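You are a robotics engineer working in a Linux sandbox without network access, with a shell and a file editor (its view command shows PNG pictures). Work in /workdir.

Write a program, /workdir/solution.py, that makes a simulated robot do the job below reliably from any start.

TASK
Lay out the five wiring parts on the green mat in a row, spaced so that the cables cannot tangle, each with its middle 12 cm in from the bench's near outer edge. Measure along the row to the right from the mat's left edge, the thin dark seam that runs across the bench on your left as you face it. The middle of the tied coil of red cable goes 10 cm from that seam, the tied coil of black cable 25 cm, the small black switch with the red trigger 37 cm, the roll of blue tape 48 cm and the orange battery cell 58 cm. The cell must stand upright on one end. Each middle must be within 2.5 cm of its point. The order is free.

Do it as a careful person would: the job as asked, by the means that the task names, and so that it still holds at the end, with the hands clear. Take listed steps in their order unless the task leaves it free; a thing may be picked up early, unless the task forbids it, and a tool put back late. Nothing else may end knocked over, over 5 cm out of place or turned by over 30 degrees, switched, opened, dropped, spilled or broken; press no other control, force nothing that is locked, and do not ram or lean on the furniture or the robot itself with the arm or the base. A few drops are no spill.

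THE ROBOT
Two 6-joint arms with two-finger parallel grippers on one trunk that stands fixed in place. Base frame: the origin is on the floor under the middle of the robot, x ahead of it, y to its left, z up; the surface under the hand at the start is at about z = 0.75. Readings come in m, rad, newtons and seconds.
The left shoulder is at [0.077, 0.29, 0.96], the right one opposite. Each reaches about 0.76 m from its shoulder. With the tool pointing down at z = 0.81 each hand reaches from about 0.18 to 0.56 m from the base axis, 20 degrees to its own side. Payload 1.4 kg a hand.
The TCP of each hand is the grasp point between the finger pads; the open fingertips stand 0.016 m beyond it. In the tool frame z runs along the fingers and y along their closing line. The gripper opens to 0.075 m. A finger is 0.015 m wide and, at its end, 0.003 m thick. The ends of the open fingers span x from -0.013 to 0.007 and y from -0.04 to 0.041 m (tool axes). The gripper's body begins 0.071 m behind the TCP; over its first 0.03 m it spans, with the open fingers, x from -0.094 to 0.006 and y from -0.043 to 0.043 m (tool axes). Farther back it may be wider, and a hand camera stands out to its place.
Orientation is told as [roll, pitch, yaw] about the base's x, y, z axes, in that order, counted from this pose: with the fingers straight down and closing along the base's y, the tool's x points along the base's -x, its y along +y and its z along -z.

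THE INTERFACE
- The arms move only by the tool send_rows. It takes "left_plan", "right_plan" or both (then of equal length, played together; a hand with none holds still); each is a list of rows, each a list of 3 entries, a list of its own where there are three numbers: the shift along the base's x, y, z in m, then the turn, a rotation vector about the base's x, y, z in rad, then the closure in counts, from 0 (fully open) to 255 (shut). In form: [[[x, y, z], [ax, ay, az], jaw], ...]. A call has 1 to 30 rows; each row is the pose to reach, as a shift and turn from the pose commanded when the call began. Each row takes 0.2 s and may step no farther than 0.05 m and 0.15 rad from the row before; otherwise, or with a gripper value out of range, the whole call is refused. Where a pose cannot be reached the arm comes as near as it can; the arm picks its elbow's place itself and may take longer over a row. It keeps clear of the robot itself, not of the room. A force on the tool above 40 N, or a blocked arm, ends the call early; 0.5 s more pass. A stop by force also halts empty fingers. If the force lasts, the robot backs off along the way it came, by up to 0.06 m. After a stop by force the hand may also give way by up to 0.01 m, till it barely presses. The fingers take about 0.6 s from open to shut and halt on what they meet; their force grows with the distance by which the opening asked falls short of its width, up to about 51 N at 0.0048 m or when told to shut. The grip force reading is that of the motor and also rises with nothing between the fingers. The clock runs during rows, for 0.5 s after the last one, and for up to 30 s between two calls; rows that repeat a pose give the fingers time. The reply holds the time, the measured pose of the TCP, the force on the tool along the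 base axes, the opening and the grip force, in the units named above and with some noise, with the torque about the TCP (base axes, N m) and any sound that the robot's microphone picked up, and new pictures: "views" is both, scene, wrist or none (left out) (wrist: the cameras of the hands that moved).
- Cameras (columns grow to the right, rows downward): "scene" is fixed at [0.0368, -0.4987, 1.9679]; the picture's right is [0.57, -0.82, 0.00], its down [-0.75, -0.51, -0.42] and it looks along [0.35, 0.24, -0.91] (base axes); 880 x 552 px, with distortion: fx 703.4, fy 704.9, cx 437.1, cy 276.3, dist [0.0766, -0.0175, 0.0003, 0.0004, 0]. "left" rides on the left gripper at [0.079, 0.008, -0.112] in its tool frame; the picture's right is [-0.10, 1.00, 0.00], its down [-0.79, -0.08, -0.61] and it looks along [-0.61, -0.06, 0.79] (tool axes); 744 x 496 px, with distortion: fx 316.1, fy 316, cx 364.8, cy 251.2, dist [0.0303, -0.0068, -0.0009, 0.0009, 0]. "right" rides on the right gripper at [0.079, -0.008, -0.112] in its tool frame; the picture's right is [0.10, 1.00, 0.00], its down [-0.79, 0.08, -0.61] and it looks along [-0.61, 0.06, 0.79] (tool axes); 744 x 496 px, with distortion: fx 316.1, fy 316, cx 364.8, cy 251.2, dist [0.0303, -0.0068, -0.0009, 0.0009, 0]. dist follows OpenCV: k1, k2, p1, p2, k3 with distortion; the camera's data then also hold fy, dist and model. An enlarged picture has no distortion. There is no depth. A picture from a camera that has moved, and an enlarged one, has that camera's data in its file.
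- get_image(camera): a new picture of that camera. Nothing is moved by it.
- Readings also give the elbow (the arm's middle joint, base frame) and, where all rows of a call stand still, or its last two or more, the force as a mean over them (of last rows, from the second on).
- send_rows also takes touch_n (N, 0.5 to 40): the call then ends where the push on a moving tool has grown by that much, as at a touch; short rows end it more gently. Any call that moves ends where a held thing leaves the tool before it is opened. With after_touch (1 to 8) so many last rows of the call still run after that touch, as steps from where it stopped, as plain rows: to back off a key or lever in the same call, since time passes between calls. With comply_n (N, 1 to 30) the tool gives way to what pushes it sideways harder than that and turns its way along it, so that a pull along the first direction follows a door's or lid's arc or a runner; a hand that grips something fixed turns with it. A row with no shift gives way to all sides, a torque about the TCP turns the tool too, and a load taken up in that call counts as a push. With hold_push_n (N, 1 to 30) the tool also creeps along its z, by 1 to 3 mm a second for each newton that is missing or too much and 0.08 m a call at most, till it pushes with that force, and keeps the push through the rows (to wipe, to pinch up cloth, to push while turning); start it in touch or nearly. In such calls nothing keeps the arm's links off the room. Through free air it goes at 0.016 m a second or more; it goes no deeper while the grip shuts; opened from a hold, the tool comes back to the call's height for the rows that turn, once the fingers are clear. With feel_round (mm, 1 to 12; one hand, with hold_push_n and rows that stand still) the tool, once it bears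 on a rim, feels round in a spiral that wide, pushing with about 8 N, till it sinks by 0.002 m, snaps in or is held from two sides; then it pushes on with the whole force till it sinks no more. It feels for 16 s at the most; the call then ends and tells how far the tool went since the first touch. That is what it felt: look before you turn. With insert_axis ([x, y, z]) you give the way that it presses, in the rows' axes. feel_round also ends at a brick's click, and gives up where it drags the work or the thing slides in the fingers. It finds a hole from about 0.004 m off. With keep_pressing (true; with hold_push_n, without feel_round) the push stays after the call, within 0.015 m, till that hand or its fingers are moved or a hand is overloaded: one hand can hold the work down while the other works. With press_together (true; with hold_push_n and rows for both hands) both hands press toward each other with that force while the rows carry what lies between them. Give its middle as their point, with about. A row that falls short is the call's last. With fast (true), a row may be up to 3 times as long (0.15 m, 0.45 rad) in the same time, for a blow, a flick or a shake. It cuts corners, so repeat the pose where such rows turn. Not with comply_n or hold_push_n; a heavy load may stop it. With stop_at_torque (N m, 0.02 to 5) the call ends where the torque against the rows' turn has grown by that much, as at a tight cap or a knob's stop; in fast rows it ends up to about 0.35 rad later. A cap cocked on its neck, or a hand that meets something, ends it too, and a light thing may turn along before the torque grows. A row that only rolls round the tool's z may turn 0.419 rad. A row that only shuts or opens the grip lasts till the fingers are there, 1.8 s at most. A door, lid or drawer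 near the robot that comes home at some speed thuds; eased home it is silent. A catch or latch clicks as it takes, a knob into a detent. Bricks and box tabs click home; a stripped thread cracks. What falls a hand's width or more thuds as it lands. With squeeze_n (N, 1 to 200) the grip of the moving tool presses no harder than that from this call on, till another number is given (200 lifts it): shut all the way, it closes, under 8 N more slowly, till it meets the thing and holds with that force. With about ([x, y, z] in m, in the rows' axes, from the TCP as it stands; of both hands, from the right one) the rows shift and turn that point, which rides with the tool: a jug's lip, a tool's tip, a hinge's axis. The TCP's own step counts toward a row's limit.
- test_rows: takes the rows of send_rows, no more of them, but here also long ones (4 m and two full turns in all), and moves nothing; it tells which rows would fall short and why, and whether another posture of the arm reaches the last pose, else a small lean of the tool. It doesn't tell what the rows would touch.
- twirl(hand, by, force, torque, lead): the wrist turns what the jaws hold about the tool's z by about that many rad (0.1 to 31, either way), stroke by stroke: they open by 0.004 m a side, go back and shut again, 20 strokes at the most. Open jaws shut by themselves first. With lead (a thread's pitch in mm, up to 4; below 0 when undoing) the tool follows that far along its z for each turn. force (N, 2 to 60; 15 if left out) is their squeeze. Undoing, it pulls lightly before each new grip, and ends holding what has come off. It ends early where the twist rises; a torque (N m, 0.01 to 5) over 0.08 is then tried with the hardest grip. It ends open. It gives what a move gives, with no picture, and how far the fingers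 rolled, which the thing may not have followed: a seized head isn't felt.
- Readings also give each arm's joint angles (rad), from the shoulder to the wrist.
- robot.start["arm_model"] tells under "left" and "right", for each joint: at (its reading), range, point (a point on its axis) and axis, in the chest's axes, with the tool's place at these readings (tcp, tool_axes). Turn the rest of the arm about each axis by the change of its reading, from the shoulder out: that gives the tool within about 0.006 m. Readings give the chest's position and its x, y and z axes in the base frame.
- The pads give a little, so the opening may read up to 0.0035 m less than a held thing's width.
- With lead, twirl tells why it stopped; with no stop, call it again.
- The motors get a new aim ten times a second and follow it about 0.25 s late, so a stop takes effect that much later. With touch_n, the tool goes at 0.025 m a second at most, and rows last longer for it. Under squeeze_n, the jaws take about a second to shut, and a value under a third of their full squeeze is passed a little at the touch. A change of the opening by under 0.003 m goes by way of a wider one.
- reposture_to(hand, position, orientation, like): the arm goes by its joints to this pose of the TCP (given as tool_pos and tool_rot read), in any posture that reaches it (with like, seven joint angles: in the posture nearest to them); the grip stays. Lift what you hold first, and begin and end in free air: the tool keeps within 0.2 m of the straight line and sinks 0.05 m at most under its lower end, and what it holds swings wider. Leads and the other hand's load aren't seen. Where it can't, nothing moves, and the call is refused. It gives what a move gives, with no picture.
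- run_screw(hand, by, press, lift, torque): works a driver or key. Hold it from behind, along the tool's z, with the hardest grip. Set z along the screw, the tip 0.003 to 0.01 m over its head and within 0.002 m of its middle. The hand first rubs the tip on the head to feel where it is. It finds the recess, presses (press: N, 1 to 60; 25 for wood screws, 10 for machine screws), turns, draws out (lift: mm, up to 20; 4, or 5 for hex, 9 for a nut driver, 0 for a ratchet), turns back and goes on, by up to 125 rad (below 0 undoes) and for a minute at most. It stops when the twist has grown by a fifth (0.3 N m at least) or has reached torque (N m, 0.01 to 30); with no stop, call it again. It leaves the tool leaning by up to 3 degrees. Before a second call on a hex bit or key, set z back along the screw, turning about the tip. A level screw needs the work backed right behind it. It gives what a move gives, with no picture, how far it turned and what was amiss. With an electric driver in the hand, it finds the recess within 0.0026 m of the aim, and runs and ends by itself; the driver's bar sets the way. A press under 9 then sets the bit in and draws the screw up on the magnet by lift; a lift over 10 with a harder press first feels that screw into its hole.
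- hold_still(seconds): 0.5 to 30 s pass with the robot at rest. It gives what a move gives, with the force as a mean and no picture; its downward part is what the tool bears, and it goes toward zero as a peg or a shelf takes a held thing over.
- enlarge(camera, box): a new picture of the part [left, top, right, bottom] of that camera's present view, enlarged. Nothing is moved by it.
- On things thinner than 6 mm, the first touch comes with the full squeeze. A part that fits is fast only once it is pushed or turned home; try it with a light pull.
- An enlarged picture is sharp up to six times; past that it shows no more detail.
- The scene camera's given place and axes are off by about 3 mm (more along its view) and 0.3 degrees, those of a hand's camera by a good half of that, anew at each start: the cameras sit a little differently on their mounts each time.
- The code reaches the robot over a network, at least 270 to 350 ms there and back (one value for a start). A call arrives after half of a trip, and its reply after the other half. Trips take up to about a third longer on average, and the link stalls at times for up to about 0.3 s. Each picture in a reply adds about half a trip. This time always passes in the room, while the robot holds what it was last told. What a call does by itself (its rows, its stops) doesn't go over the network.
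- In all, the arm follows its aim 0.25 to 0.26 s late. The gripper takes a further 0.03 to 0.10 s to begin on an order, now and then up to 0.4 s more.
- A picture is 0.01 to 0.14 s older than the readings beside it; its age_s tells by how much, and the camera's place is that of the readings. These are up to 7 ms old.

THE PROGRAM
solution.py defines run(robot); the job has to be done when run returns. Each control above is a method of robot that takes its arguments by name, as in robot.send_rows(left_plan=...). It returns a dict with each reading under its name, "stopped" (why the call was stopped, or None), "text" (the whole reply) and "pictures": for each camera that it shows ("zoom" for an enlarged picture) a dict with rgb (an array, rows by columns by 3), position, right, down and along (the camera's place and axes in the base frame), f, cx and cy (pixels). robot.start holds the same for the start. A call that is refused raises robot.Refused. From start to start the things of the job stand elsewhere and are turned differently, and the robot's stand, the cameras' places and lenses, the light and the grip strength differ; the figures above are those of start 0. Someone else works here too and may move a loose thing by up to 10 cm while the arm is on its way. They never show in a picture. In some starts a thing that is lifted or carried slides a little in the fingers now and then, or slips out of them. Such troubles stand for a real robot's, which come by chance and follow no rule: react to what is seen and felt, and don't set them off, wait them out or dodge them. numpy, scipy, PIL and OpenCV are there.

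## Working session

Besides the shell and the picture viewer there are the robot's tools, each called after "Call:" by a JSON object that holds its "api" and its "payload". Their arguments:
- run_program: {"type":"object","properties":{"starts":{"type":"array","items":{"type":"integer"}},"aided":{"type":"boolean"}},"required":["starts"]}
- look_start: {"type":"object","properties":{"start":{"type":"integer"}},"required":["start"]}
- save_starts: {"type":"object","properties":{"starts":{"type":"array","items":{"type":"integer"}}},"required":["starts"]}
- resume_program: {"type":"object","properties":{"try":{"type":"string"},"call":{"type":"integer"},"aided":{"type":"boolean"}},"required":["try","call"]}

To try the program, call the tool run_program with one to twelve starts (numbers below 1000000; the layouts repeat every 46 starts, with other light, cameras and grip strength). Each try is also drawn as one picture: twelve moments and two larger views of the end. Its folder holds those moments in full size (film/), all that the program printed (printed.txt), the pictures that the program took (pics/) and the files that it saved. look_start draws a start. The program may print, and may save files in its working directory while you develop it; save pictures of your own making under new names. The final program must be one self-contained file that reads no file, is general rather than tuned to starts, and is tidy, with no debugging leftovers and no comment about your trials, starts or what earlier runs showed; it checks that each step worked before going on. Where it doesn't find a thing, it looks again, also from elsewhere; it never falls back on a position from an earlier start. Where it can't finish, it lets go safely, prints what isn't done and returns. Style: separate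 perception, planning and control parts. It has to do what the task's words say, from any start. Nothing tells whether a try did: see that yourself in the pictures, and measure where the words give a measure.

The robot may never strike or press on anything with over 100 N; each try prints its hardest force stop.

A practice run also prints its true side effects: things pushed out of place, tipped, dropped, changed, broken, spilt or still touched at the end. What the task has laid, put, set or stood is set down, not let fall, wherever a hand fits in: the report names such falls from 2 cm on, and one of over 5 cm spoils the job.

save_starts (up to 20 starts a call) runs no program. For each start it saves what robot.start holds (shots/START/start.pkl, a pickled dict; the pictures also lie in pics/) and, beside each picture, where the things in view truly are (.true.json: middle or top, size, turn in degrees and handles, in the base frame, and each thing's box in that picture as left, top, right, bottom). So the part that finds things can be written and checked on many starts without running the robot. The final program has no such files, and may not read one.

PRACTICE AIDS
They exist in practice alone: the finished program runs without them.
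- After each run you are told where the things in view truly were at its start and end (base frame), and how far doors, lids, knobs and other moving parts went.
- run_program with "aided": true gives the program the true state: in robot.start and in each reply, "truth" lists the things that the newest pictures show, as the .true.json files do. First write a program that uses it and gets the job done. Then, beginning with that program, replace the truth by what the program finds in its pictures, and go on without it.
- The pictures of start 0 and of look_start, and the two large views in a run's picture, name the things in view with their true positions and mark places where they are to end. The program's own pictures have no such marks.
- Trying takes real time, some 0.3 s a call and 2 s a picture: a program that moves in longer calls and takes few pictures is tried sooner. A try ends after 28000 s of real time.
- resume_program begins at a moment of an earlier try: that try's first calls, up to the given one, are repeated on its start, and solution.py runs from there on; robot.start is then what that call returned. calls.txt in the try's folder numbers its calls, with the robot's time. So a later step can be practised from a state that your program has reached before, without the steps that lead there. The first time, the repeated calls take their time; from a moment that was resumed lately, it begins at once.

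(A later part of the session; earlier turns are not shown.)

```bash
cd /workdir/dev; cat planning.py moves.py
```

```text
# ----------------------------------------------------------------------------
# Planning
# ----------------------------------------------------------------------------

# Boxes to keep out of, in bench coordinates: the shelf with what stands on it, and the tools at the back.
SHELF_FRONT = 0.365
FURNITURE = [np.array([(SHELF_FRONT, -2, 0.317), (2, 2, 1)]), np.array([(0.54, -2, -1), (2, 2, 0.15)])]
ABOVE = 0.033
# Heights for carrying, with their costs: for the flat parts, and for the one that topples.
LIFTS = {False: ((0.025, 0), (0.045, 0.4), (0.085, 3)), True: ((0.015, 0), (0.045, 1.5), (0.07, 3))}
PAD = np.array([-0.002, 0.0, 0.007])
# For a leaning grasp the lower fingertip comes down short of the wall, then goes a little past where the wall should be.
LEANING_OPENING, STANDOFF, NUDGE = 0.06, 0.011, 0.011
CAMERA_PLACE = np.array([0.079, 0.0, -0.112])
CLEAR_VIEW = np.array([-np.sin(0.28), 0.0, np.cos(0.28)])


def box_distance(points, corners):
    outside = np.maximum(corners[0] - points, points - corners[1])
    return np.linalg.norm(np.maximum(outside, 0), axis=-1) + np.minimum(outside.max(-1), 0)


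def line_of(start, end, count):
    """Poses along the straight way from one pose to another, both included."""
    shift, turn = pose_step(start, end)
    shares = np.linspace(0, 1, count)[:, None]
    return make_pose(start[:3, 3] + shares * shift, rotation(shares * turn) @ start[:3, :3])


class Room:
    """Tells what a hand can reach and how much room it has among the furniture and a layout of parts."""

    def __init__(self, world, layout):
        self.world, self.layout, self.calibration = world, layout, world.calibration
        self.to_bench = np.linalg.inv(self.calibration.bench)
        self.trees = {part: cKDTree(transform(pose, part.beads)) for part, pose in layout.items()}

    def reach(self, hand, poses):
        """How far inside its limits the arm is at these poses: 1 is ample, below 0 is out of reach."""
        joints, stretch = self.calibration.joints_for(hand, poses)
        limits = self.world.arms[hand].limits
        to_limit = np.minimum(joints - limits[:, 0], limits[:, 1] - joints).min(-1)
        outward = np.linalg.norm(poses[..., :2, 3] - self.world.arms[hand].base[:2], axis=-1)
        return np.minimum.reduce([(to_limit - 0.06) / 0.25, (stretch - 0.005) / 0.03, (outward - 0.17) / 0.05,
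                                  np.ones_like(stretch)])

    def furniture_gap(self, points):
        x, y, z = (local := transform(self.to_bench, points.reshape(-1, 3))).T
        cells = [(x - REAR_XS[0]) / REAR_CELL, (y - REAR_YS[0]) / REAR_CELL]
        beside = np.hypot(map_coordinates(self.world.clutter_distance, cells, order=0, mode="nearest"),
                          np.maximum(REAR_XS[0] - x, 0))
        gaps = [np.hypot(beside, np.maximum(z - CLUTTER_HEIGHT, 0))] + [box_distance(local, piece) for piece in FURNITURE]
        return np.minimum.reduce(gaps).reshape(points.shape[:-1])

    def gap(self, points, radii, without=None):
        """The least room, over the last axis, between balls and the furniture or the parts."""
        gaps = [self.furniture_gap(points)]
        for part, tree in self.trees.items():
            if part is not without:
                gaps.append(tree.query(points, distance_upper_bound=0.12)[0] - BEAD_RADIUS - 0.008 * part.topples)
        return (np.minimum.reduce(gaps) - radii).min(-1)

    def hand_gap(self, hand, poses, opening, touching=None):
        """The room around the arm and its fingers; the fingers may touch one part, and come near the mat."""
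        centres, radii = self.world.arms[hand].balls(poses)
        above_mat = (centres[..., 2] - radii).min(-1) - MAT_Z
        return np.minimum.reduce([above_mat, self.gap(centres, radii),
                                  self.gap(transform(poses, finger_points(opening)), 0, touching)])

    def approach_gap(self, hand, poses, opening, touching=None):
        """The room for coming straight down on these poses."""
        return np.minimum(self.hand_gap(hand, poses, opening, touching),
                          self.hand_gap(hand, shifted(poses, ABOVE * UP), opening, touching))

    def hover(self, hand, grasp):
        """A pose to look from: over the grasp, or lower and farther back where the shelf is in the way."""
        shifts = box((0, -0.025, -0.05, -0.08), (0,), (0.06, 0.05, 0.042, ABOVE))
        poses = shifted(grasp, shifts @ self.calibration.bench[:3, :3].T)
        gaps = np.minimum(self.hand_gap(hand, poses, FULL_OPENING), 0.024)
        return poses[np.argmax(gaps + shifts @ [0.08, 0, 0.1] + 0.03 * np.minimum(self.reach(hand, poses), 0))]

    def row_costs(self, part, outcomes):
        """How much a part at these poses would crowd the others, where they are and where they are to go."""
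        beads = transform(outcomes, part.beads)
        costs = crowding(self.gap(beads, BEAD_RADIUS, part))
        for other in PARTS:
            if other is not part:
                apart = np.linalg.norm((beads - self.world.point_of(other))[..., :2], axis=-1).min(-1)
                costs = costs + 0.3 * ramp(apart - other.radius, 0.05, 0.0)
                if other in self.layout and np.linalg.norm(self.layout[other][:3, 3] - self.world.point_of(other)) > 0.02:
                    costs = costs + 5 * ramp(self.trees[other].query(beads)[0].min(-1), 0.06, 0.02)
        return costs

    def before_shelf(self, hand, poses):
        """The poses, drawn back till the wrist could rise past the shelf."""
        centres, radii = self.world.arms[hand].balls(poses)
        local = transform(self.to_bench, centres)
        depth = np.where(local[..., 2] > poses[..., 2:3, 3] - MAT_Z + 0.09, local[..., 0] + radii, 0).max(-1)
        return shifted(poses, np.maximum(depth - SHELF_FRONT + 0.04, 0)[..., None] * -self.calibration.bench[:3, 0])

    def travel(self, hand, start, end):
        """A way for the open hand: out from under the shelf, up, across by the joints, down and in. Gives (gap, way)."""
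        best = (-np.inf, None)
        for height in MAT_Z + np.array([0.06, 0.09, 0.12, 0.16, 0.21]):
            ends = np.array([start, end])
            raised = shifted(ends, np.maximum(height - ends[:, 2:3, 3], 0) * UP)
            gates = self.before_shelf(hand, raised)
            across = self.calibration.true_pose(hand, np.linspace(*self.calibration.joints_for(hand, gates)[0], 16))
            across[:, 2, 3] = np.maximum(across[:, 2, 3], np.linspace(*gates[:, 2, 3], 16))
            across = np.concatenate([gates[:1], self.before_shelf(hand, across[1:-1]), gates[1:]])
            way = np.concatenate([self.lead_out(hand, start, gates[0]), across, self.lead_out(hand, end, gates[1])[::-1]])
            gaps = np.minimum(self.hand_gap(hand, way, FULL_OPENING), 0.035) + 0.03 * np.minimum(self.reach(hand, way), 0)
            if gaps.min() + gaps.mean() > best[0] + 0.002:
                best = (gaps.min() + gaps.mean(), gaps.min() - min(gaps[0], 0), way)
            if gaps[6:-6].min() > 0.034:
                break
        return best[1:]

    def lead_out(self, hand, pose, gate):
        """Poses from a low one to a higher one farther back, rising as early as the shelf allows."""
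        rise = (gate[2, 3] - pose[2, 3]) * UP
        leads = np.array([np.concatenate([line_of(pose, shifted(pose, share * rise), 2),
                                          line_of(shifted(pose, share * rise), shifted(gate, (share - 1) * rise), 5)[1:]])
                          for share in (1, 0.6, 0.3, 0)])
        gaps = np.minimum(self.hand_gap(hand, leads[:, 1:], FULL_OPENING).min(1), 0.03)
        return leads[np.argmax(gaps)]

    def look_pose(self, hand, target, tilt=0.2, roll=0.0, swing=0.0, distance=0.3):
        """A pose with the target in the clear part of the hand's camera, as like the wished one as there is room for."""
        offsets = box(np.arange(-0.6, 0.61, 0.15), (-0.8, -0.4, 0, 0.4, 0.8), (-0.3, 0, 0.3))
        offsets = np.vstack([np.c_[offsets, np.full(len(offsets), farther)] for farther in (0, -0.05, 0.06, 0.12)])
        outward = target - self.world.arms[hand].base
        axes = tool_axes(heading_of(outward) + swing + offsets[:, 2], tilt + offsets[:, 0],
                         roll + offsets[:, 1])
        in_tool = CAMERA_PLACE + (distance + offsets[:, 3:]) * CLEAR_VIEW
        poses = make_pose(target - np.einsum("nab,nb->na", axes, in_tool), axes)
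        costs = np.abs(offsets) @ [1, 0.6, 1, 4]
        usable = (self.reach(hand, poses) > 0.3) & (poses[:, 2, 3] > MAT_Z + 0.3 * distance)
        for index in np.flatnonzero(usable)[np.argsort(costs[usable])]:
            if self.hand_gap(hand, poses[index], FULL_OPENING) > 0.035:
                return poses[index]
        return None


@dataclass
class Move:
    """One hand's plan to bring a part elsewhere: tool poses for taking, carrying and leaving it."""
    part: Part
    hand: str
    leaning: bool
    entry: np.ndarray
    grasp: np.ndarray
    way: np.ndarray
    release: np.ndarray
    outcome: np.ndarray
    cost: float

    def offset(self, pose):
        """How a hand that has gripped at a pose is off the planned grasp. Closing fingers bring the part to their middle."""
        closing = unit(self.grasp[:3, 1] * [1, 1, 0])
        return np.linalg.inv(self.grasp) @ shifted(pose, closing * (closing @ (self.grasp - pose)[:3, 3]))


def crowding(gap):
    """The cost of having little room; endless where there is none."""
    return np.where(gap > 0.002, np.maximum(0.02 / np.maximum(gap, 0.002) - 1, 0), np.inf)


def straining(reach):
    """The cost of being near the arm's limits; endless beyond them."""
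    return np.where(reach > 0, (1 - reach) ** 2, np.inf)


def grip_places(part, pose):
    """Where the pads can meet a part: points, level closing directions and how much less good each is."""
    centre, angles = pose[:3, 3], np.linspace(0, 2 * np.pi, 24, endpoint=False)
    if part.wall:
        points, normals = ellipse(*part.wall, angles)
        costs = 25 * (np.linalg.norm(points, axis=1) - part.wall[1])
        points, normals = transform(pose, points), normals @ pose[:3, :3].T
    elif part.topples and not is_lying(pose):
        normals = ellipse(1, 1, angles[:12])[1]
        points, costs = np.tile(centre + 0.013 * UP, (12, 1)), np.zeros(12)
    else:
        points, normals, costs = (centre + 0.012 * part.topples * pose[:3, 2])[None], pose[None, :3, 1], np.zeros(1)
    return points, normals, costs


def upright_grasps(part, pose):
    """Tool poses that hold a part with the fingers closing level, and their costs."""
    points, normals, costs = grip_places(part, pose)
    place, flip, tilt = box(range(len(points)), (-90, 90), range(-50, 51, 5 if len(points) == 1 else 10)).T
    place, flip, tilt = place.astype(int), np.radians(flip), np.radians(tilt)
    axes = tool_axes(heading_of(normals[place]) + flip, tilt, 0.0)
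    poses = make_pose(points[place] - axes @ PAD, axes)
    lowest = transform(poses, finger_points(0.0))[..., 2].min(-1)
    return shifted(poses, np.maximum(MAT_Z + 0.004 - lowest, 0)[:, None] * UP), costs[place] + 1.5 * tilt ** 2


def leaning_grasps(part, pose):
    """Tool poses that lean across a ring's wall, with the outer fingertip at its foot. These reach farther."""
    points, normals, costs = grip_places(part, pose)
    place, flip, tilt, lean = box(range(len(points)), (-90, 90), (-20, -10, 0, 10, 20), range(20, 51, 2)).T
    place, (flip, tilt, lean) = place.astype(int), np.radians([flip, tilt, lean])
    points, normals = points[place], normals[place]
    axes = rotation(np.cross(UP, normals) * lean[:, None]) @ tool_axes(heading_of(normals) + flip, tilt, 0.0)
    climb_across = part.grip_width * np.tan(lean)
    tip_height = 0.003 + 0.007 * np.abs(np.sin(tilt)) + climb_across / 2
    tips = points * [1, 1, 0] + (MAT_Z + tip_height[:, None]) * UP
    depth = part.height - 0.003 - climb_across
    costs = costs[place] + 3 * tilt ** 2 + np.where(depth > 0.005, 1.5 + 3 * ramp(depth, 0.02, 0.005), np.inf)
    return make_pose(tips - axes[:, :, 2] * FINGERTIP, axes), costs


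def widened(grasps, part, opening, retreat=0.0):
    """Leaning grasps with the fingers open and the lower fingertip where it was, or that far back from the wall."""
    upward = grasps[..., :3, 1] * np.sign(grasps[..., 2:3, 1])
    level = upward * [1, 1, 0]
    held_width = part.grip_width / np.linalg.norm(level, axis=-1, keepdims=True)
    return shifted(grasps, upward * (opening - held_width) / 2 - retreat * unit(level))


def plan_way(room, part, hand, grasp, release):
    """The cheapest way to carry a part, low and around the others if there is room: (cost, tool poses)."""
    held = transform(np.linalg.inv(grasp) @ room.layout[part], part.beads)
    aside = unit(np.cross(UP, release[:3, 3] - grasp[:3, 3]))
    shares = np.linspace(0, 1, 25)
    bow = np.clip(np.minimum(shares, 1 - shares) * 3.5, 0, 1)[:, None]
    options = [(lift_cost + 5 * abs(detour), lift, detour) for lift, lift_cost in LIFTS[part.topples]
               for detour in (0, -0.04, 0.04, -0.08, 0.08, -0.13, 0.13, -0.19, 0.19)]
    best = (np.inf, None)
    for cost, lift, detour in sorted(options):
        if cost + 0.3 >= best[0]:
            break
        way = shifted(line_of(grasp, release, len(shares)), lift * UP + bow * detour * aside)
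        beads = transform(way, held)
        over_bench = transform(room.to_bench, way[:, :3, 3])[:, 0] + 0.1 * (bow[:, 0] < 1)
        if beads[..., 2].min() < MAT_Z + BEAD_RADIUS + 0.008 or over_bench.min() < 0.05:
            continue
        cost += 0.5 * straining(room.reach(hand, way).min() + 0.05)
        if cost < best[0]:
            gaps = np.minimum(room.hand_gap(hand, way, part.grip_width, part), room.gap(beads, BEAD_RADIUS, part))
            cost += crowding(gaps.min() + 0.004 * (gaps.min() > 0.004))
        if cost < best[0]:
            best = (cost, way)
    return best


def turned_at(place, axes=np.eye(3), spread=np.pi):
    """Poses at one place that differ by turns about the vertical, up to spread either way."""
    return make_pose(place, rotation(np.arange(-spread, spread, np.pi / 12)[:, None] * UP) @ axes)


def plan_to_point(room, part, hand, near=None):
    """A carry of a part to its point, or None. A fallen cell is stood on its top end only as a last resort."""
    pose, outcomes = room.layout[part], turned_at(room.world.point_of(part))
    move = plan_carry(room, part, hand, outcomes, near)
    if move is None and is_lying(pose):
        reversed_pose = pose @ np.diag([1.0, -1, -1, 1])
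        move = plan_carry(Room(room.world, {**room.layout, part: reversed_pose}), part, hand, outcomes, near)
        if move:
            move.cost += 15
    return move


def plan_carry(room, part, hand, outcomes, near=None):
    """The best way to pick a part up and set it down in one of these poses, or None; near favours one grasp."""
    moves = [search_carries(room, part, hand, outcomes, near, leaning=False)]
    if part.wall and (moves[0] is None or moves[0].cost > 2.5):
        moves.append(search_carries(room, part, hand, outcomes, near, leaning=True))
    return min(filter(None, moves), key=lambda move: move.cost, default=None)


def search_carries(room, part, hand, outcomes, near, leaning):
    """Go through grasps and outcomes, the most promising first, till no better pair can come."""
    pose, opening = room.layout[part], LEANING_OPENING if leaning else part.opening
    grasps, costs = (leaning_grasps if leaning else upright_grasps)(part, pose)
    if near is not None:
        costs = costs + 0.25 * np.linalg.norm(grasps[:, :3, :3] - near[:3, :3], axis=(1, 2))
        costs = costs + ramp(np.linalg.norm(grasps[:, :3, 3] - near[:3, 3], axis=1), 0.008, 0.05)
    costs = costs + straining(room.reach(hand, widened(grasps, part, 0.03, -NUDGE / 2) if leaning else grasps))
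    grasps, costs = grasps[costs < np.inf], costs[costs < np.inf]
    if not len(grasps):
        return None
    entries = widened(grasps, part, opening, STANDOFF) if leaning else grasps
    releases = outcomes[None] @ np.linalg.inv(pose) @ grasps[:, None]
    turns = np.linalg.norm(releases[..., :3, :3] - grasps[:, None, :3, :3], axis=(2, 3))
    pair_costs = straining(room.reach(hand, releases)) + 0.12 * turns ** 2 + room.row_costs(part, outcomes)
    shortlist = np.argsort(costs + pair_costs.min(1))[:120]
    costs[np.setdiff1d(np.arange(len(costs)), shortlist)] = np.inf
    costs[shortlist] += crowding(room.approach_gap(hand, entries[shortlist], opening, part if leaning else None))
    best = None
    for index in np.argsort(costs + pair_costs.min(1))[:14]:
        totals = costs[index] + pair_costs[index]
        if totals.min() >= (best.cost - 0.3 if best else np.inf):
            break
        totals = totals + crowding(room.approach_gap(hand, releases[index], part.opening, part))
        for choice in np.argsort(totals)[:3]:
            if totals[choice] >= (best.cost - 0.3 if best else np.inf):
                break
            cost, way = plan_way(room, part, hand, grasps[index], releases[index, choice])
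            if totals[choice] + cost < (best.cost if best else np.inf):
                best = Move(part, hand, leaning, entries[index], grasps[index], way, releases[index, choice],
                            outcomes[choice], totals[choice] + cost)
    return best


def plan_aside(room, part, hand, waiting):
    """A move of a part to a free place from which it, or another waiting part, can go to its point; or None."""
    world, start = room.world, room.layout[part][:3, 3]
    grid = box(np.arange(0.06, 0.31, 0.04), np.arange(-0.8, 0.0, 0.04), (start[2] - MAT_Z,))
    places = transform(world.calibration.bench, grid)
    home = world.nearest_base(world.point_of(part))
    costs = 2 * np.linalg.norm(places - start, axis=1)
    costs += 2 * crowding(room.gap(places[:, None], part.radius + 0.01, part))
    for base in (world.arms[hand].base, home):
        costs += 10 * np.maximum(np.linalg.norm((places - base)[:, :2], axis=1) - 0.45, 0)
    for other in set(PARTS) - {part}:
        apart = np.linalg.norm(places - world.point_of(other), axis=1) - part.radius - other.radius
        costs += 3 * ramp(apart, 0.04, -0.01)
    costs[np.linalg.norm(places - start, axis=1) < 0.05] = np.inf
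    for index in np.argsort(costs)[:min(6, np.isfinite(costs).sum())]:
        outcomes = turned_at(places[index])
        if is_lying(room.layout[part]):
            outcomes = turned_at(places[index], part_axes(heading_of(home - places[index]), True), np.pi / 3)
        move = plan_carry(room, part, hand, outcomes)
        if move is None:
            continue
        after = Room(world, {**room.layout, part: move.outcome})
        if any(plan_to_point(after, other, name) for other in waiting for name in HANDS):
            move.cost += costs[index]
            return move
    return None


def choose_move(room, waiting, setbacks):
    """The next move: a part to its point if that is easy, else what makes that possible; None if there is none."""
    def burden(move):
        return move.cost + 0.7 * setbacks[move.part] + 0.8 * move.part.topples

    def options(planner, parts):
        return [move for part in parts for hand in HANDS if (move := planner(part, hand))]

    moves = options(lambda part, hand: plan_to_point(room, part, hand), waiting)
    if not any(move.cost < 7 for move in moves):
        for move in options(lambda part, hand: plan_aside(room, part, hand, waiting), waiting):
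            move.cost += 4
            moves.append(move)
    if not moves:
        moves = options(lambda part, hand: plan_aside(room, part, hand, waiting), set(room.layout) - set(waiting))
    return min(moves, key=burden, default=None)


def replan(room, move, to_point):
    """The same kind of move from what is known now, with a like grasp if that still suits; or None."""
    if to_point:
        return plan_to_point(room, move.part, move.hand, move.grasp)
    outcomes = turned_at(move.outcome[:3, 3], move.outcome[:3, :3], np.pi / 6)
    return plan_carry(room, move.part, move.hand, outcomes, move.grasp)
```

```bash
cd /workdir/dev; cat control.py job.py dbg.py chk.py
```

```text
# ----------------------------------------------------------------------------
# Control
# ----------------------------------------------------------------------------


class Driver:
    """Moves the hands to true poses, through the calibration."""

    def __init__(self, robot, world):
        self.robot, self.world, self.reading = robot, world, robot.start
        self.openings = dict.fromkeys(HANDS, FULL_OPENING)

    def pose(self, hand):
        return self.world.calibration.true_pose(hand, read_joints(self.reading, hand))

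    def width(self, hand):
        return self.reading[f"{hand}_grip_width"]

    def send(self, hand, steps, **options):
        """Play (shift, turn) steps; gives why they were stopped, or None."""
        jaw = int(round(255 * (1 - self.openings[hand] / FULL_OPENING)))
        rows = [[shift.tolist(), turn.tolist(), jaw] for shift, turn in steps]
        try:
            self.reading = self.robot.send_rows(**{f"{hand}_plan": rows}, views="none", **options)
        except self.robot.Refused as refusal:
            return f"refused: {refusal}"
        return self.reading["stopped"]

    def follow(self, hand, way, pace=0.04, **options):
        """Go through true poses at pace metres a row, easing in and out; gives why it was stopped, or None."""
        arm = self.world.arms[hand]
        here = arm.forward(read_joints(self.reading, hand))
        way = np.concatenate([here[None], arm.forward(self.world.calibration.joints_for(hand, np.asarray(way))[0])])
        legs = [pose_step(a, b) for a, b in zip(way, way[1:])]
        times = np.cumsum([0] + [max(np.linalg.norm(shift) / pace, np.linalg.norm(turn) / min(0.13, 5 * pace), 1e-6)
                                 for shift, turn in legs])
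        speeds = np.ones(int(np.ceil(times[-1])) + (times[-1] > 1))
        speeds[[0, -1]] = 0.5
        poses = []
        for time in np.cumsum(speeds) / speeds.sum() * times[-1]:
            leg = min(np.searchsorted(times, time), len(legs)) - 1
            share = (time - times[leg]) / (times[leg + 1] - times[leg])
            poses.append(make_pose(way[leg, :3, 3] + share * legs[leg][0],
                                   rotation(share * legs[leg][1]) @ way[leg, :3, :3]))
        for first in range(0, len(poses), 30):
            stopped = self.send(hand, [pose_step(here, pose) for pose in poses[first:first + 30]], **options)
            if stopped:
                return stopped
            here = poses[min(first + 30, len(poses)) - 1]
        return None

    def settle(self, hand, pose, across, upright):
        """Correct, in free air, what the soft joints leave between the hand and a pose, to within these distances."""
        for _ in range(3):
            shift, turn = pose_step(self.pose(hand), pose)
            height_right = abs(shift[2]) < upright
            if height_right and np.linalg.norm(shift[:2]) < across and np.linalg.norm(turn) < 0.035:
                break
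            stopped = self.follow(hand, [shifted(pose, -shift[2] * height_right * UP)], 0.015)
            if stopped:
                return stopped
        return None

    def lower(self, hand, pose):
        """Go gently down to a pose, or till the hand bears on something; gives the height that is left."""
        for _ in range(4):
            shift = pose[:3, 3] - self.pose(hand)[:3, 3]
            sink = -shift[2] if shift[2] < -0.0025 else 0.0
            if not sink and np.linalg.norm(shift[:2]) < 0.0025:
                break
            stopped = self.follow(hand, [shifted(pose, (-shift[2] - sink) * UP)], 0.008, touch_n=16)
            if sink and self.pose(hand)[2, 3] - pose[2, 3] > sink - 0.001:
                if not stopped:
                    self.send(hand, [(sink * UP, np.zeros(3))])
                break
        return self.pose(hand)[2, 3] - pose[2, 3]

    def press_down(self, hand, force, rows):
        """Sink, for the time of so many rows, till the tool or what it holds bears on something with this force."""
        return self.send(hand, [(np.zeros(3), np.zeros(3))] * rows, hold_push_n=force, insert_axis=[0, 0, -1])

    def grip(self, hand, opening, **options):
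        self.openings[hand] = opening
        return self.send(hand, [(np.zeros(3), np.zeros(3))] * 2, **options)

    def snap(self, camera):
        """A (reading, camera) pair with a new picture."""
        return {**self.reading, **self.robot.get_image(camera=camera)}, camera


# ----------------------------------------------------------------------------
# The job
# ----------------------------------------------------------------------------

# Survey views as (x, y, tilt, roll, swing, distance). Varied wrist postures bring out the joints' errors.
SURVEY = {
    "left": [(0.5, 0.55, 0.15, 0, 0, 0.38), (0.5, 0.52, 0.3, -0.7, 0, 0.33), (0.45, 0.15, 0.1, 1.3, 0, 0.33),
             (0.62, 0.08, 0.65, 0, 0, 0.36), (0.42, 0.0, 0.1, 0, 0, 0.36), (0.45, 0.1, 0.2, -1.3, 0.3, 0.33)],
    "right": [(0.42, -0.28, 0.1, 0, 0, 0.36), (0.45, -0.15, 0.1, -1.3, 0, 0.33), (0.62, -0.08, 0.65, 0, 0, 0.36),
              (0.42, 0.0, 0.1, 0, 0, 0.36), (0.45, -0.15, 0.2, 1.3, -0.3, 0.33)]}
SECOND_SURVEY = {
    "left": [(0.45, 0.45, 0.0, 0.5, 0, 0.3), (0.55, 0.65, 0.3, 0, 0, 0.32), (0.6, 0.45, 0.5, 0, 0, 0.3),
             (0.55, 0.22, 0.3, 0.4, 0, 0.3), (0.7, 0.05, 0.8, 0, 0, 0.36), (0.33, 0.12, 0, -0.4, 0, 0.3)],
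    "right": [(0.35, -0.42, 0, 0.4, 0, 0.3), (0.55, -0.35, 0.3, 0, 0, 0.3), (0.7, -0.15, 0.8, 0, 0, 0.36),
              (0.52, -0.08, 0.3, -0.4, 0, 0.3), (0.33, -0.12, 0, 0.4, 0, 0.3)]}
NEAREST_EDGE = 0.24
SQUEEZE = 28
MOST_MOVES = 26
MOST_SETBACKS = 11


class Job:
    """Surveys the bench, then moves one part after another, checking each step."""

    def __init__(self, robot):
        self.world = World(robot.start)
        self.driver = Driver(robot, self.world)
        self.views = [(robot.start, hand) for hand in HANDS]
        self.parked = set()
        self.setbacks = dict.fromkeys(PARTS, 0)

    def room(self):
        return Room(self.world, self.world.layout())

    def go(self, hand, pose):
        """Bring the open hand to a pose, with the other one out of the way; tells whether it got there."""
        for other in set(HANDS) - {hand}:
            self.park(other)
        self.parked.discard(hand)
        return self.travel(hand, pose)

    def travel(self, hand, pose):
        """If something stops the arm, it draws back from there and doesn't go on."""
        gap, way = self.room().travel(hand, self.driver.pose(hand), pose)
        if gap < 0:
            return False
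        self.driver.openings[hand] = FULL_OPENING
        if not self.driver.follow(hand, way):
            return True
        self.driver.follow(hand, [shifted(self.driver.pose(hand), [-0.06, 0, 0.01])], 0.02)
        return False

    def park(self, hand):
        side = 1 if hand == "left" else -1
        if hand not in self.parked and self.travel(hand, make_pose([0.2, side * 0.5, 1.0], tool_axes(side * 0.8, 0.0, 0.0))):
            self.parked.add(hand)

    def withdraw(self, hand):
        """Take the fingers straight up from between the parts, then open them and go where the camera sees well."""
        pose = self.driver.pose(hand)
        hover = self.room().hover(hand, pose)
        above = shifted(pose, (hover[2, 3] - pose[2, 3]) * UP if np.allclose(hover[:2], pose[:2]) else ABOVE * UP)
        self.driver.follow(hand, [above], 0.015)
        self.driver.settle(hand, above, 0.01, 0.008)
        self.driver.openings[hand] = FULL_OPENING
        self.driver.follow(hand, [hover, hover], 0.02)

    def look(self, camera):
        return self.world.update(*self.driver.snap(camera))

    def survey(self):
        """Calibrate and find the bench and the parts, with a second round of views if need be."""
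        self.world.calibration["bench"][0] = NEAREST_EDGE
        for stations in (SURVEY, SECOND_SURVEY):
            for hand in HANDS:
                for x, y, *wish in stations[hand]:
                    pose = self.room().look_pose(hand, np.array([x, y, MAT_Z]), *wish)
                    if pose is not None and self.go(hand, pose):
                        self.views.append(self.driver.snap(hand))
            self.park(HANDS[-1])
            self.views.append(self.driver.snap("scene"))
            self.world.survey(self.views)
            if self.world.bench_found and len(self.world.rests) == len(PARTS):
                break
        return self.world.bench_found

    def hands_by_distance(self, place):
        """The hands, the nearer first; one that is at work already counts as nearer."""
        return sorted(HANDS, key=lambda hand: np.linalg.norm(place[:2] - self.world.arms[hand].base[:2]) +
                      0.12 * (hand in self.parked))

    def look_at(self, hand, place, *wish):
        pose = self.room().look_pose(hand, place, *wish)
        return self.look(hand) if pose is not None and self.go(hand, pose) else set()

    def find(self, part):
        """Look for a part where it should be, from several sides, and then all over the mat."""
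        if part in self.world.rests:
            place = self.world.pose_of(part)[:3, 3]
            first, second = self.hands_by_distance(place)
            for hand, *wish in ((first, 0.15, 0, 0, 0.27), (first, 0.4, 0.6, 0, 0.34), (second, 0.4, 0, 0, 0.34)):
                if part in self.look_at(hand, place, *wish):
                    return True
            self.world.rests.pop(part, None)
        for hand in HANDS:
            for x, y, *wish in SECOND_SURVEY[hand]:
                if part in self.look_at(hand, np.array([x, y, MAT_Z]), *wish):
                    return True
        return False

    def tell_cell_ends(self):
        """Look along a fallen cell till one of its ends shows, so that it can be stood the right way up."""
        for hand, tilt in ((0, 0.45), (0, 0.75), (1, 0.6)):
            rest = self.world.rests.get(CELL)
            if rest is None or not rest.lying or rest.ends_told:
                return
            place = self.world.pose_of(CELL)[:3, 3]
            hand = self.hands_by_distance(place)[hand]
            self.look_at(hand, place, tilt, 0, wrap(rest.yaw - heading_of(place - self.world.arms[hand].base), np.pi), 0.22)

    def approach(self, move):
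        """Hover over the grasp and look; gives the move as planned from that last look, or None."""
        to_point = np.linalg.norm(move.outcome[:3, 3] - self.world.point_of(move.part)) < 0.001
        looked_aside = False
        for _ in range(4):
            if not self.go(move.hand, self.room().hover(move.hand, move.entry)):
                return None
            if move.part not in self.look(move.hand) and not looked_aside:
                looked_aside = True
                move = self.find(move.part) and replan(self.room(), move, to_point)
                if not move:
                    return None
                continue
            before, move = move, replan(self.room(), move, to_point)
            if move is None:
                return None
            shift, turn = pose_step(before.grasp, move.grasp)
            if np.linalg.norm(shift) < 0.02 and np.linalg.norm(turn) < 0.45:
                return move
        return None

    def descend(self, move):
        """Lower the fingers to the grasp; tells whether they got there without meeting anything."""
        driver, hand = self.driver, move.hand
        driver.openings[hand] = LEANING_OPENING if move.leaning else move.part.opening
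        above = shifted(move.entry, ABOVE * UP)
        if driver.follow(hand, [above], 0.012) or driver.settle(hand, above, 0.003, 0.008):
            return False
        return driver.lower(hand, move.entry) < 0.007 and (not move.leaning or self.straddle(move))

    def straddle(self, move):
        """Slide the lower fingertip up to the ring's wall, narrow the fingers, and press them down around it."""
        driver, hand, part = self.driver, move.hand, move.part
        opening = part.grip_width / np.linalg.norm(move.grasp[:2, 1]) + 0.012
        astride = widened(move.grasp, part, opening, -NUDGE)
        stopped = (driver.follow(hand, [at_height(astride, driver.pose(hand)[2, 3])], 0.008) or driver.grip(hand, opening)
                   or driver.follow(hand, [at_height(driver.pose(hand), astride[2, 3])], 0.008)
                   or driver.press_down(hand, 6, rows=12))
        return not stopped

    def holds(self, move):
        return -0.008 < self.driver.width(move.hand) - move.part.grip_width < 0.016

    def carry(self, move):
        """Grip, lift, carry and set down; tells whether the part stayed in the fingers."""
        driver, hand = self.driver, move.hand
        driver.grip(hand, 0.0, squeeze_n=SQUEEZE)
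        if not self.holds(move):
            return False
        offset = move.offset(driver.pose(hand))
        way, release = move.way @ offset, move.release @ offset
        lifted = at_height(driver.pose(hand), way[0, 2, 3])
        legs = (lambda: driver.follow(hand, [lifted], 0.012), lambda: driver.settle(hand, lifted, 0.02, 0.005),
                lambda: driver.follow(hand, way, 0.02 if move.part.topples else 0.03),
                lambda: driver.settle(hand, way[-1], 0.004, 0.01))
        for leg in legs:
            if leg() or not self.holds(move):
                self.world.expect(move.part, driver.pose(hand) @ np.linalg.inv(move.release) @ move.outcome)
                if self.holds(move):
                    self.set_down(hand, release[2, 3])
                return False
        self.set_down(hand, release[2, 3])
        self.world.expect(move.part, move.outcome)
        return True

    def set_down(self, hand, height):
        """Lower the hand till what it holds bears on the mat; height is where that should happen."""
        self.driver.follow(hand, [at_height(self.driver.pose(hand), height)], 0.008, touch_n=16)
        self.driver.press_down(hand, 2, rows=7)

    def perform(self, planned):
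        """Carry out one move and look at what came of it."""
        part = planned.part
        move = self.approach(planned)
        done = False
        if move:
            done = self.descend(move) and self.carry(move)
            self.driver.grip(move.hand, part.opening)
            self.withdraw(move.hand)
            if part not in self.look(move.hand):
                self.find(part)
        self.setbacks[part] += 1 if done else 2

    def waiting(self):
        """The parts that are not yet near enough to their points; each try at a part makes this more lenient."""
        return [part for part in PARTS if self.world.miss(part) > min(0.011 + 0.002 * self.setbacks[part], 0.019)]

    def inspect(self):
        """Look at every part once more, and at the bench with both hands away."""
        shown = set()
        for part in sorted(self.world.rests, key=lambda part: part.from_seam, reverse="left" in self.parked):
            if part not in shown and part in self.world.rests:
                place = self.world.pose_of(part)[:3, 3]
                shown |= self.look_at(self.hands_by_distance(place)[0], place, 0.1, 0, 0, 0.3)
                if part not in shown:
                    self.find(part)
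        for hand in HANDS:
            self.park(hand)
        self.look("scene")

    def lay_out(self):
        inspected = False
        for _ in range(MOST_MOVES):
            self.tell_cell_ends()
            waiting = [part for part in self.waiting() if part in self.world.rests and self.setbacks[part] < MOST_SETBACKS]
            move = choose_move(self.room(), waiting, self.setbacks) if waiting else None
            if move:
                self.perform(move)
                inspected = False
            elif inspected:
                return
            else:
                for part in set(PARTS) - set(self.world.rests):
                    self.find(part)
                self.inspect()
                inspected = True

    def finish(self):
        """Take both hands away and say how things stand."""
        for hand in HANDS:
            self.park(hand)
        if not self.world.bench_found:
            print("Not done: the bench's edge and the place of the seam were not found.")
            return
        undone = [part.name for part in PARTS if self.world.miss(part) > 0.022]
        print(f"Not done: {', '.join(undone)}." if undone else "All five parts are at their points.")


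def run(robot):
    job = Job(robot)
    if job.survey():
        job.lay_out()
    job.finish()
import pickle as _pk
_LOG=[]; _T={}
def note(*a):
    with np.printoptions(precision=3,suppress=True,linewidth=200), open('note.txt','a') as f: print(*a,file=f)
def _things(s):
    for t in s.get('truth') or []:
        n={'trigger switch':SWITCH,'lithium cell':CELL,'masking tape':TAPE}.get(t['name'])
        if t['name']=='tied cable hank': n=RED if t['size'][0]>0.12 else BLACK
        if n: _T[n]=(np.array(t['centre']),t['yaw'],t.get('tilt'))
        if 'mat' in t['name']: _T['bench']=np.array([t['top'][0]-.25,t['top'][1]+.581])
    return _T
_send=Driver.send
def _dsend(self,hand,steps,**o):
    p0=read_pose(self.reading,hand); r=_send(self,hand,steps,**o); p1=read_pose(self.reading,hand); d,w=pose_step(p0,p1); R=self.reading
    note('   send',hand[0],len(steps),'d',(steps[-1][0]*1000).round(),'err',((d-steps[-1][0])*1000).round(1),'deg',np.degrees(Rotation.from_matrix(rotation(w)@rotation(steps[-1][1]).T).magnitude()).round(1),'at',self.pose(hand)[:3,3],'F',R[hand+'_contact_force'],'w',R[hand+'_grip_width'],R[hand+'_grasp_force'],' '.join(o),(r or '').replace('stopped in row','STOP').replace('the force on the tool','F')[:70])
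    return r
Driver.send=_dsend
_snap=Driver.snap
def _dsnap(self,camera):
    v=_snap(self,camera); _LOG.append(v); _things(v[0]); return v
Driver.snap=_dsnap
def report(world):
    note('EST bench',world.calibration['bench'],_T.get('bench'),world.bench_found)
    for p in PARTS:
        if p in world.rests: note('   ',p.name,world.pose_of(p)[:3,3],round(np.degrees(world.rests[p].yaw)),world.rests[p].lying,'| true',*_T.get(p,()))
def save_log(): _pk.dump(_LOG,open('log.pkl','wb'))

def _wrap(name,show):
    f=getattr(Job,name)
    def g(self,*a,**k):
        r=f(self,*a,**k); show(self,a,r); return r
    setattr(Job,name,g)
def _d(m): return None if m is None else '%s %s %s cost %.1f tilt %.0f lean %.0f lift %.0f grasp %s to %s'%(m.part.name,m.hand,'LEAN'*m.leaning,m.cost,np.degrees(np.arccos(min(1,-m.grasp[2,2]))),np.degrees(np.arcsin(m.grasp[2,1])),(m.way[0][2,3]-m.grasp[2,3])*1000,m.grasp[:3,3].round(3),m.outcome[:2,3].round(3))
_wrap('survey',lambda s,a,r:(report(s.world),note('views',len(s.views))))
_wrap('look',lambda s,a,r:note('  look',a[0],' '.join('%s%s'%(p.name[:3],(s.world.pose_of(p)[:2,3]*1000).round().astype(int))+('L' if s.world.rests[p].lying else '')+('' if p not in _T else 'e%s'%((s.world.pose_of(p)[:2,3]-_T[p][0][:2])*1000).round().astype(int)) for p in PARTS if p in r),'#%d'%(len(_LOG)-1)))
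_wrap('approach',lambda s,a,r:note('APPROACHED',_d(r)))
_wrap('descend',lambda s,a,r:note('DESCEND',r,((s.driver.pose(a[0].hand)-a[0].grasp)[:3,3]*1000).round(1)))
_wrap('carry',lambda s,a,r:note('CARRY',r))
_wrap('find',lambda s,a,r:note('FIND',a[0].name,r))
_wrap('perform',lambda s,a,r:note('PERFORMED',a[0].part.name,'miss %.3f'%s.world.miss(a[0].part)))
_wrap('finish',lambda s,a,r:(report(s.world),save_log()))
_cm=choose_move
def choose_move(*a):
    import time; t=time.process_time(); m=_cm(*a); note('CHOSE',_d(m),'%.1fs'%(time.process_time()-t)); return m
_ji=Job.__init__
def _init(self,robot):
    _ji(self,robot); _LOG.extend(self.views); _things(robot.start)
Job.__init__=_init
import sys,pickle,glob,re,os,numpy as np
for d in sorted(glob.glob(f'/workdir/runs/{sys.argv[1]}_start*')):
    L=open(d+'/note.txt').read().split('\n')
    out=[]
    for l in L:
        if l.startswith('APPROACHED') and 'LEAN' in l: out.append('~'+re.search(r'lean (-?\d+)',l).group(1))
        elif l.startswith('PERFORMED'): out.append(l.split()[1][:3]+':%d'%(float(l.split()[-1])*1000 if 'inf' not in l else -1))
        elif re.match('FIND|DESCEND False|CARRY False|APPROACHED None',l): out.append('['+' '.join(l.split()[:2])+']')
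        elif 'limit at' in l: out.append('[40N]')
        elif 'held thing' in l: out.append('[slip]')
        elif l.startswith('views') and l!='views 14': out.append(l)
    print(os.path.basename(d),*out)
```

```bash
cd /workdir/dev; sh build.sh; awk 'length>120 {print FILENAME":"FNR": "length}' head.py kinematics.py perception.py estimation.py world.py planning.py moves.py control.py job.py; python3 -m pyflakes ../solution.py 2>&1 | head; cat ed.py; ls ../runs | tail -30; df -h /workdir | tail -1
```

```text
head.py:224: 122
kinematics.py:92: 121
kinematics.py:108: 129
estimation.py:6: 122
world.py:59: 124
planning.py:12: 121
planning.py:52: 122
planning.py:90: 122
planning.py:102: 121
planning.py:111: 122
planning.py:112: 122
planning.py:123: 122
planning.py:129: 121
moves.py:15: 125
job.py:55: 125
job.py:119: 124
job.py:156: 122
job.py:225: 123
python3.13: No module named pyflakes
def sub(f,a,b):
    s=open(f).read(); assert s.count(a)==1,(f,a,s.count(a)); open(f,'w').write(s.replace(a,b))
def between(f,a,b,new):
    s=open(f).read(); i=s.index(a); j=s.index(b,i) if b else len(s); open(f,'w').write(s[:i]+new+s[j:])
021_start12
021_start13
021_start14
021_start15
021_start2
021_start3
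021_start5
021_start6
021_start8
021_start9
022_start12
022_start14
022_start15
022_start18
022_start50
022_start53
022_start62
022_start63
023_start108
023_start145
023_start47
023_start53
023_start57
023_start58
023_start61
023_start99
024_start145
025_start53
026_start145
027_start53
/dev/vda        252G  4.3G   77G   6% /
```

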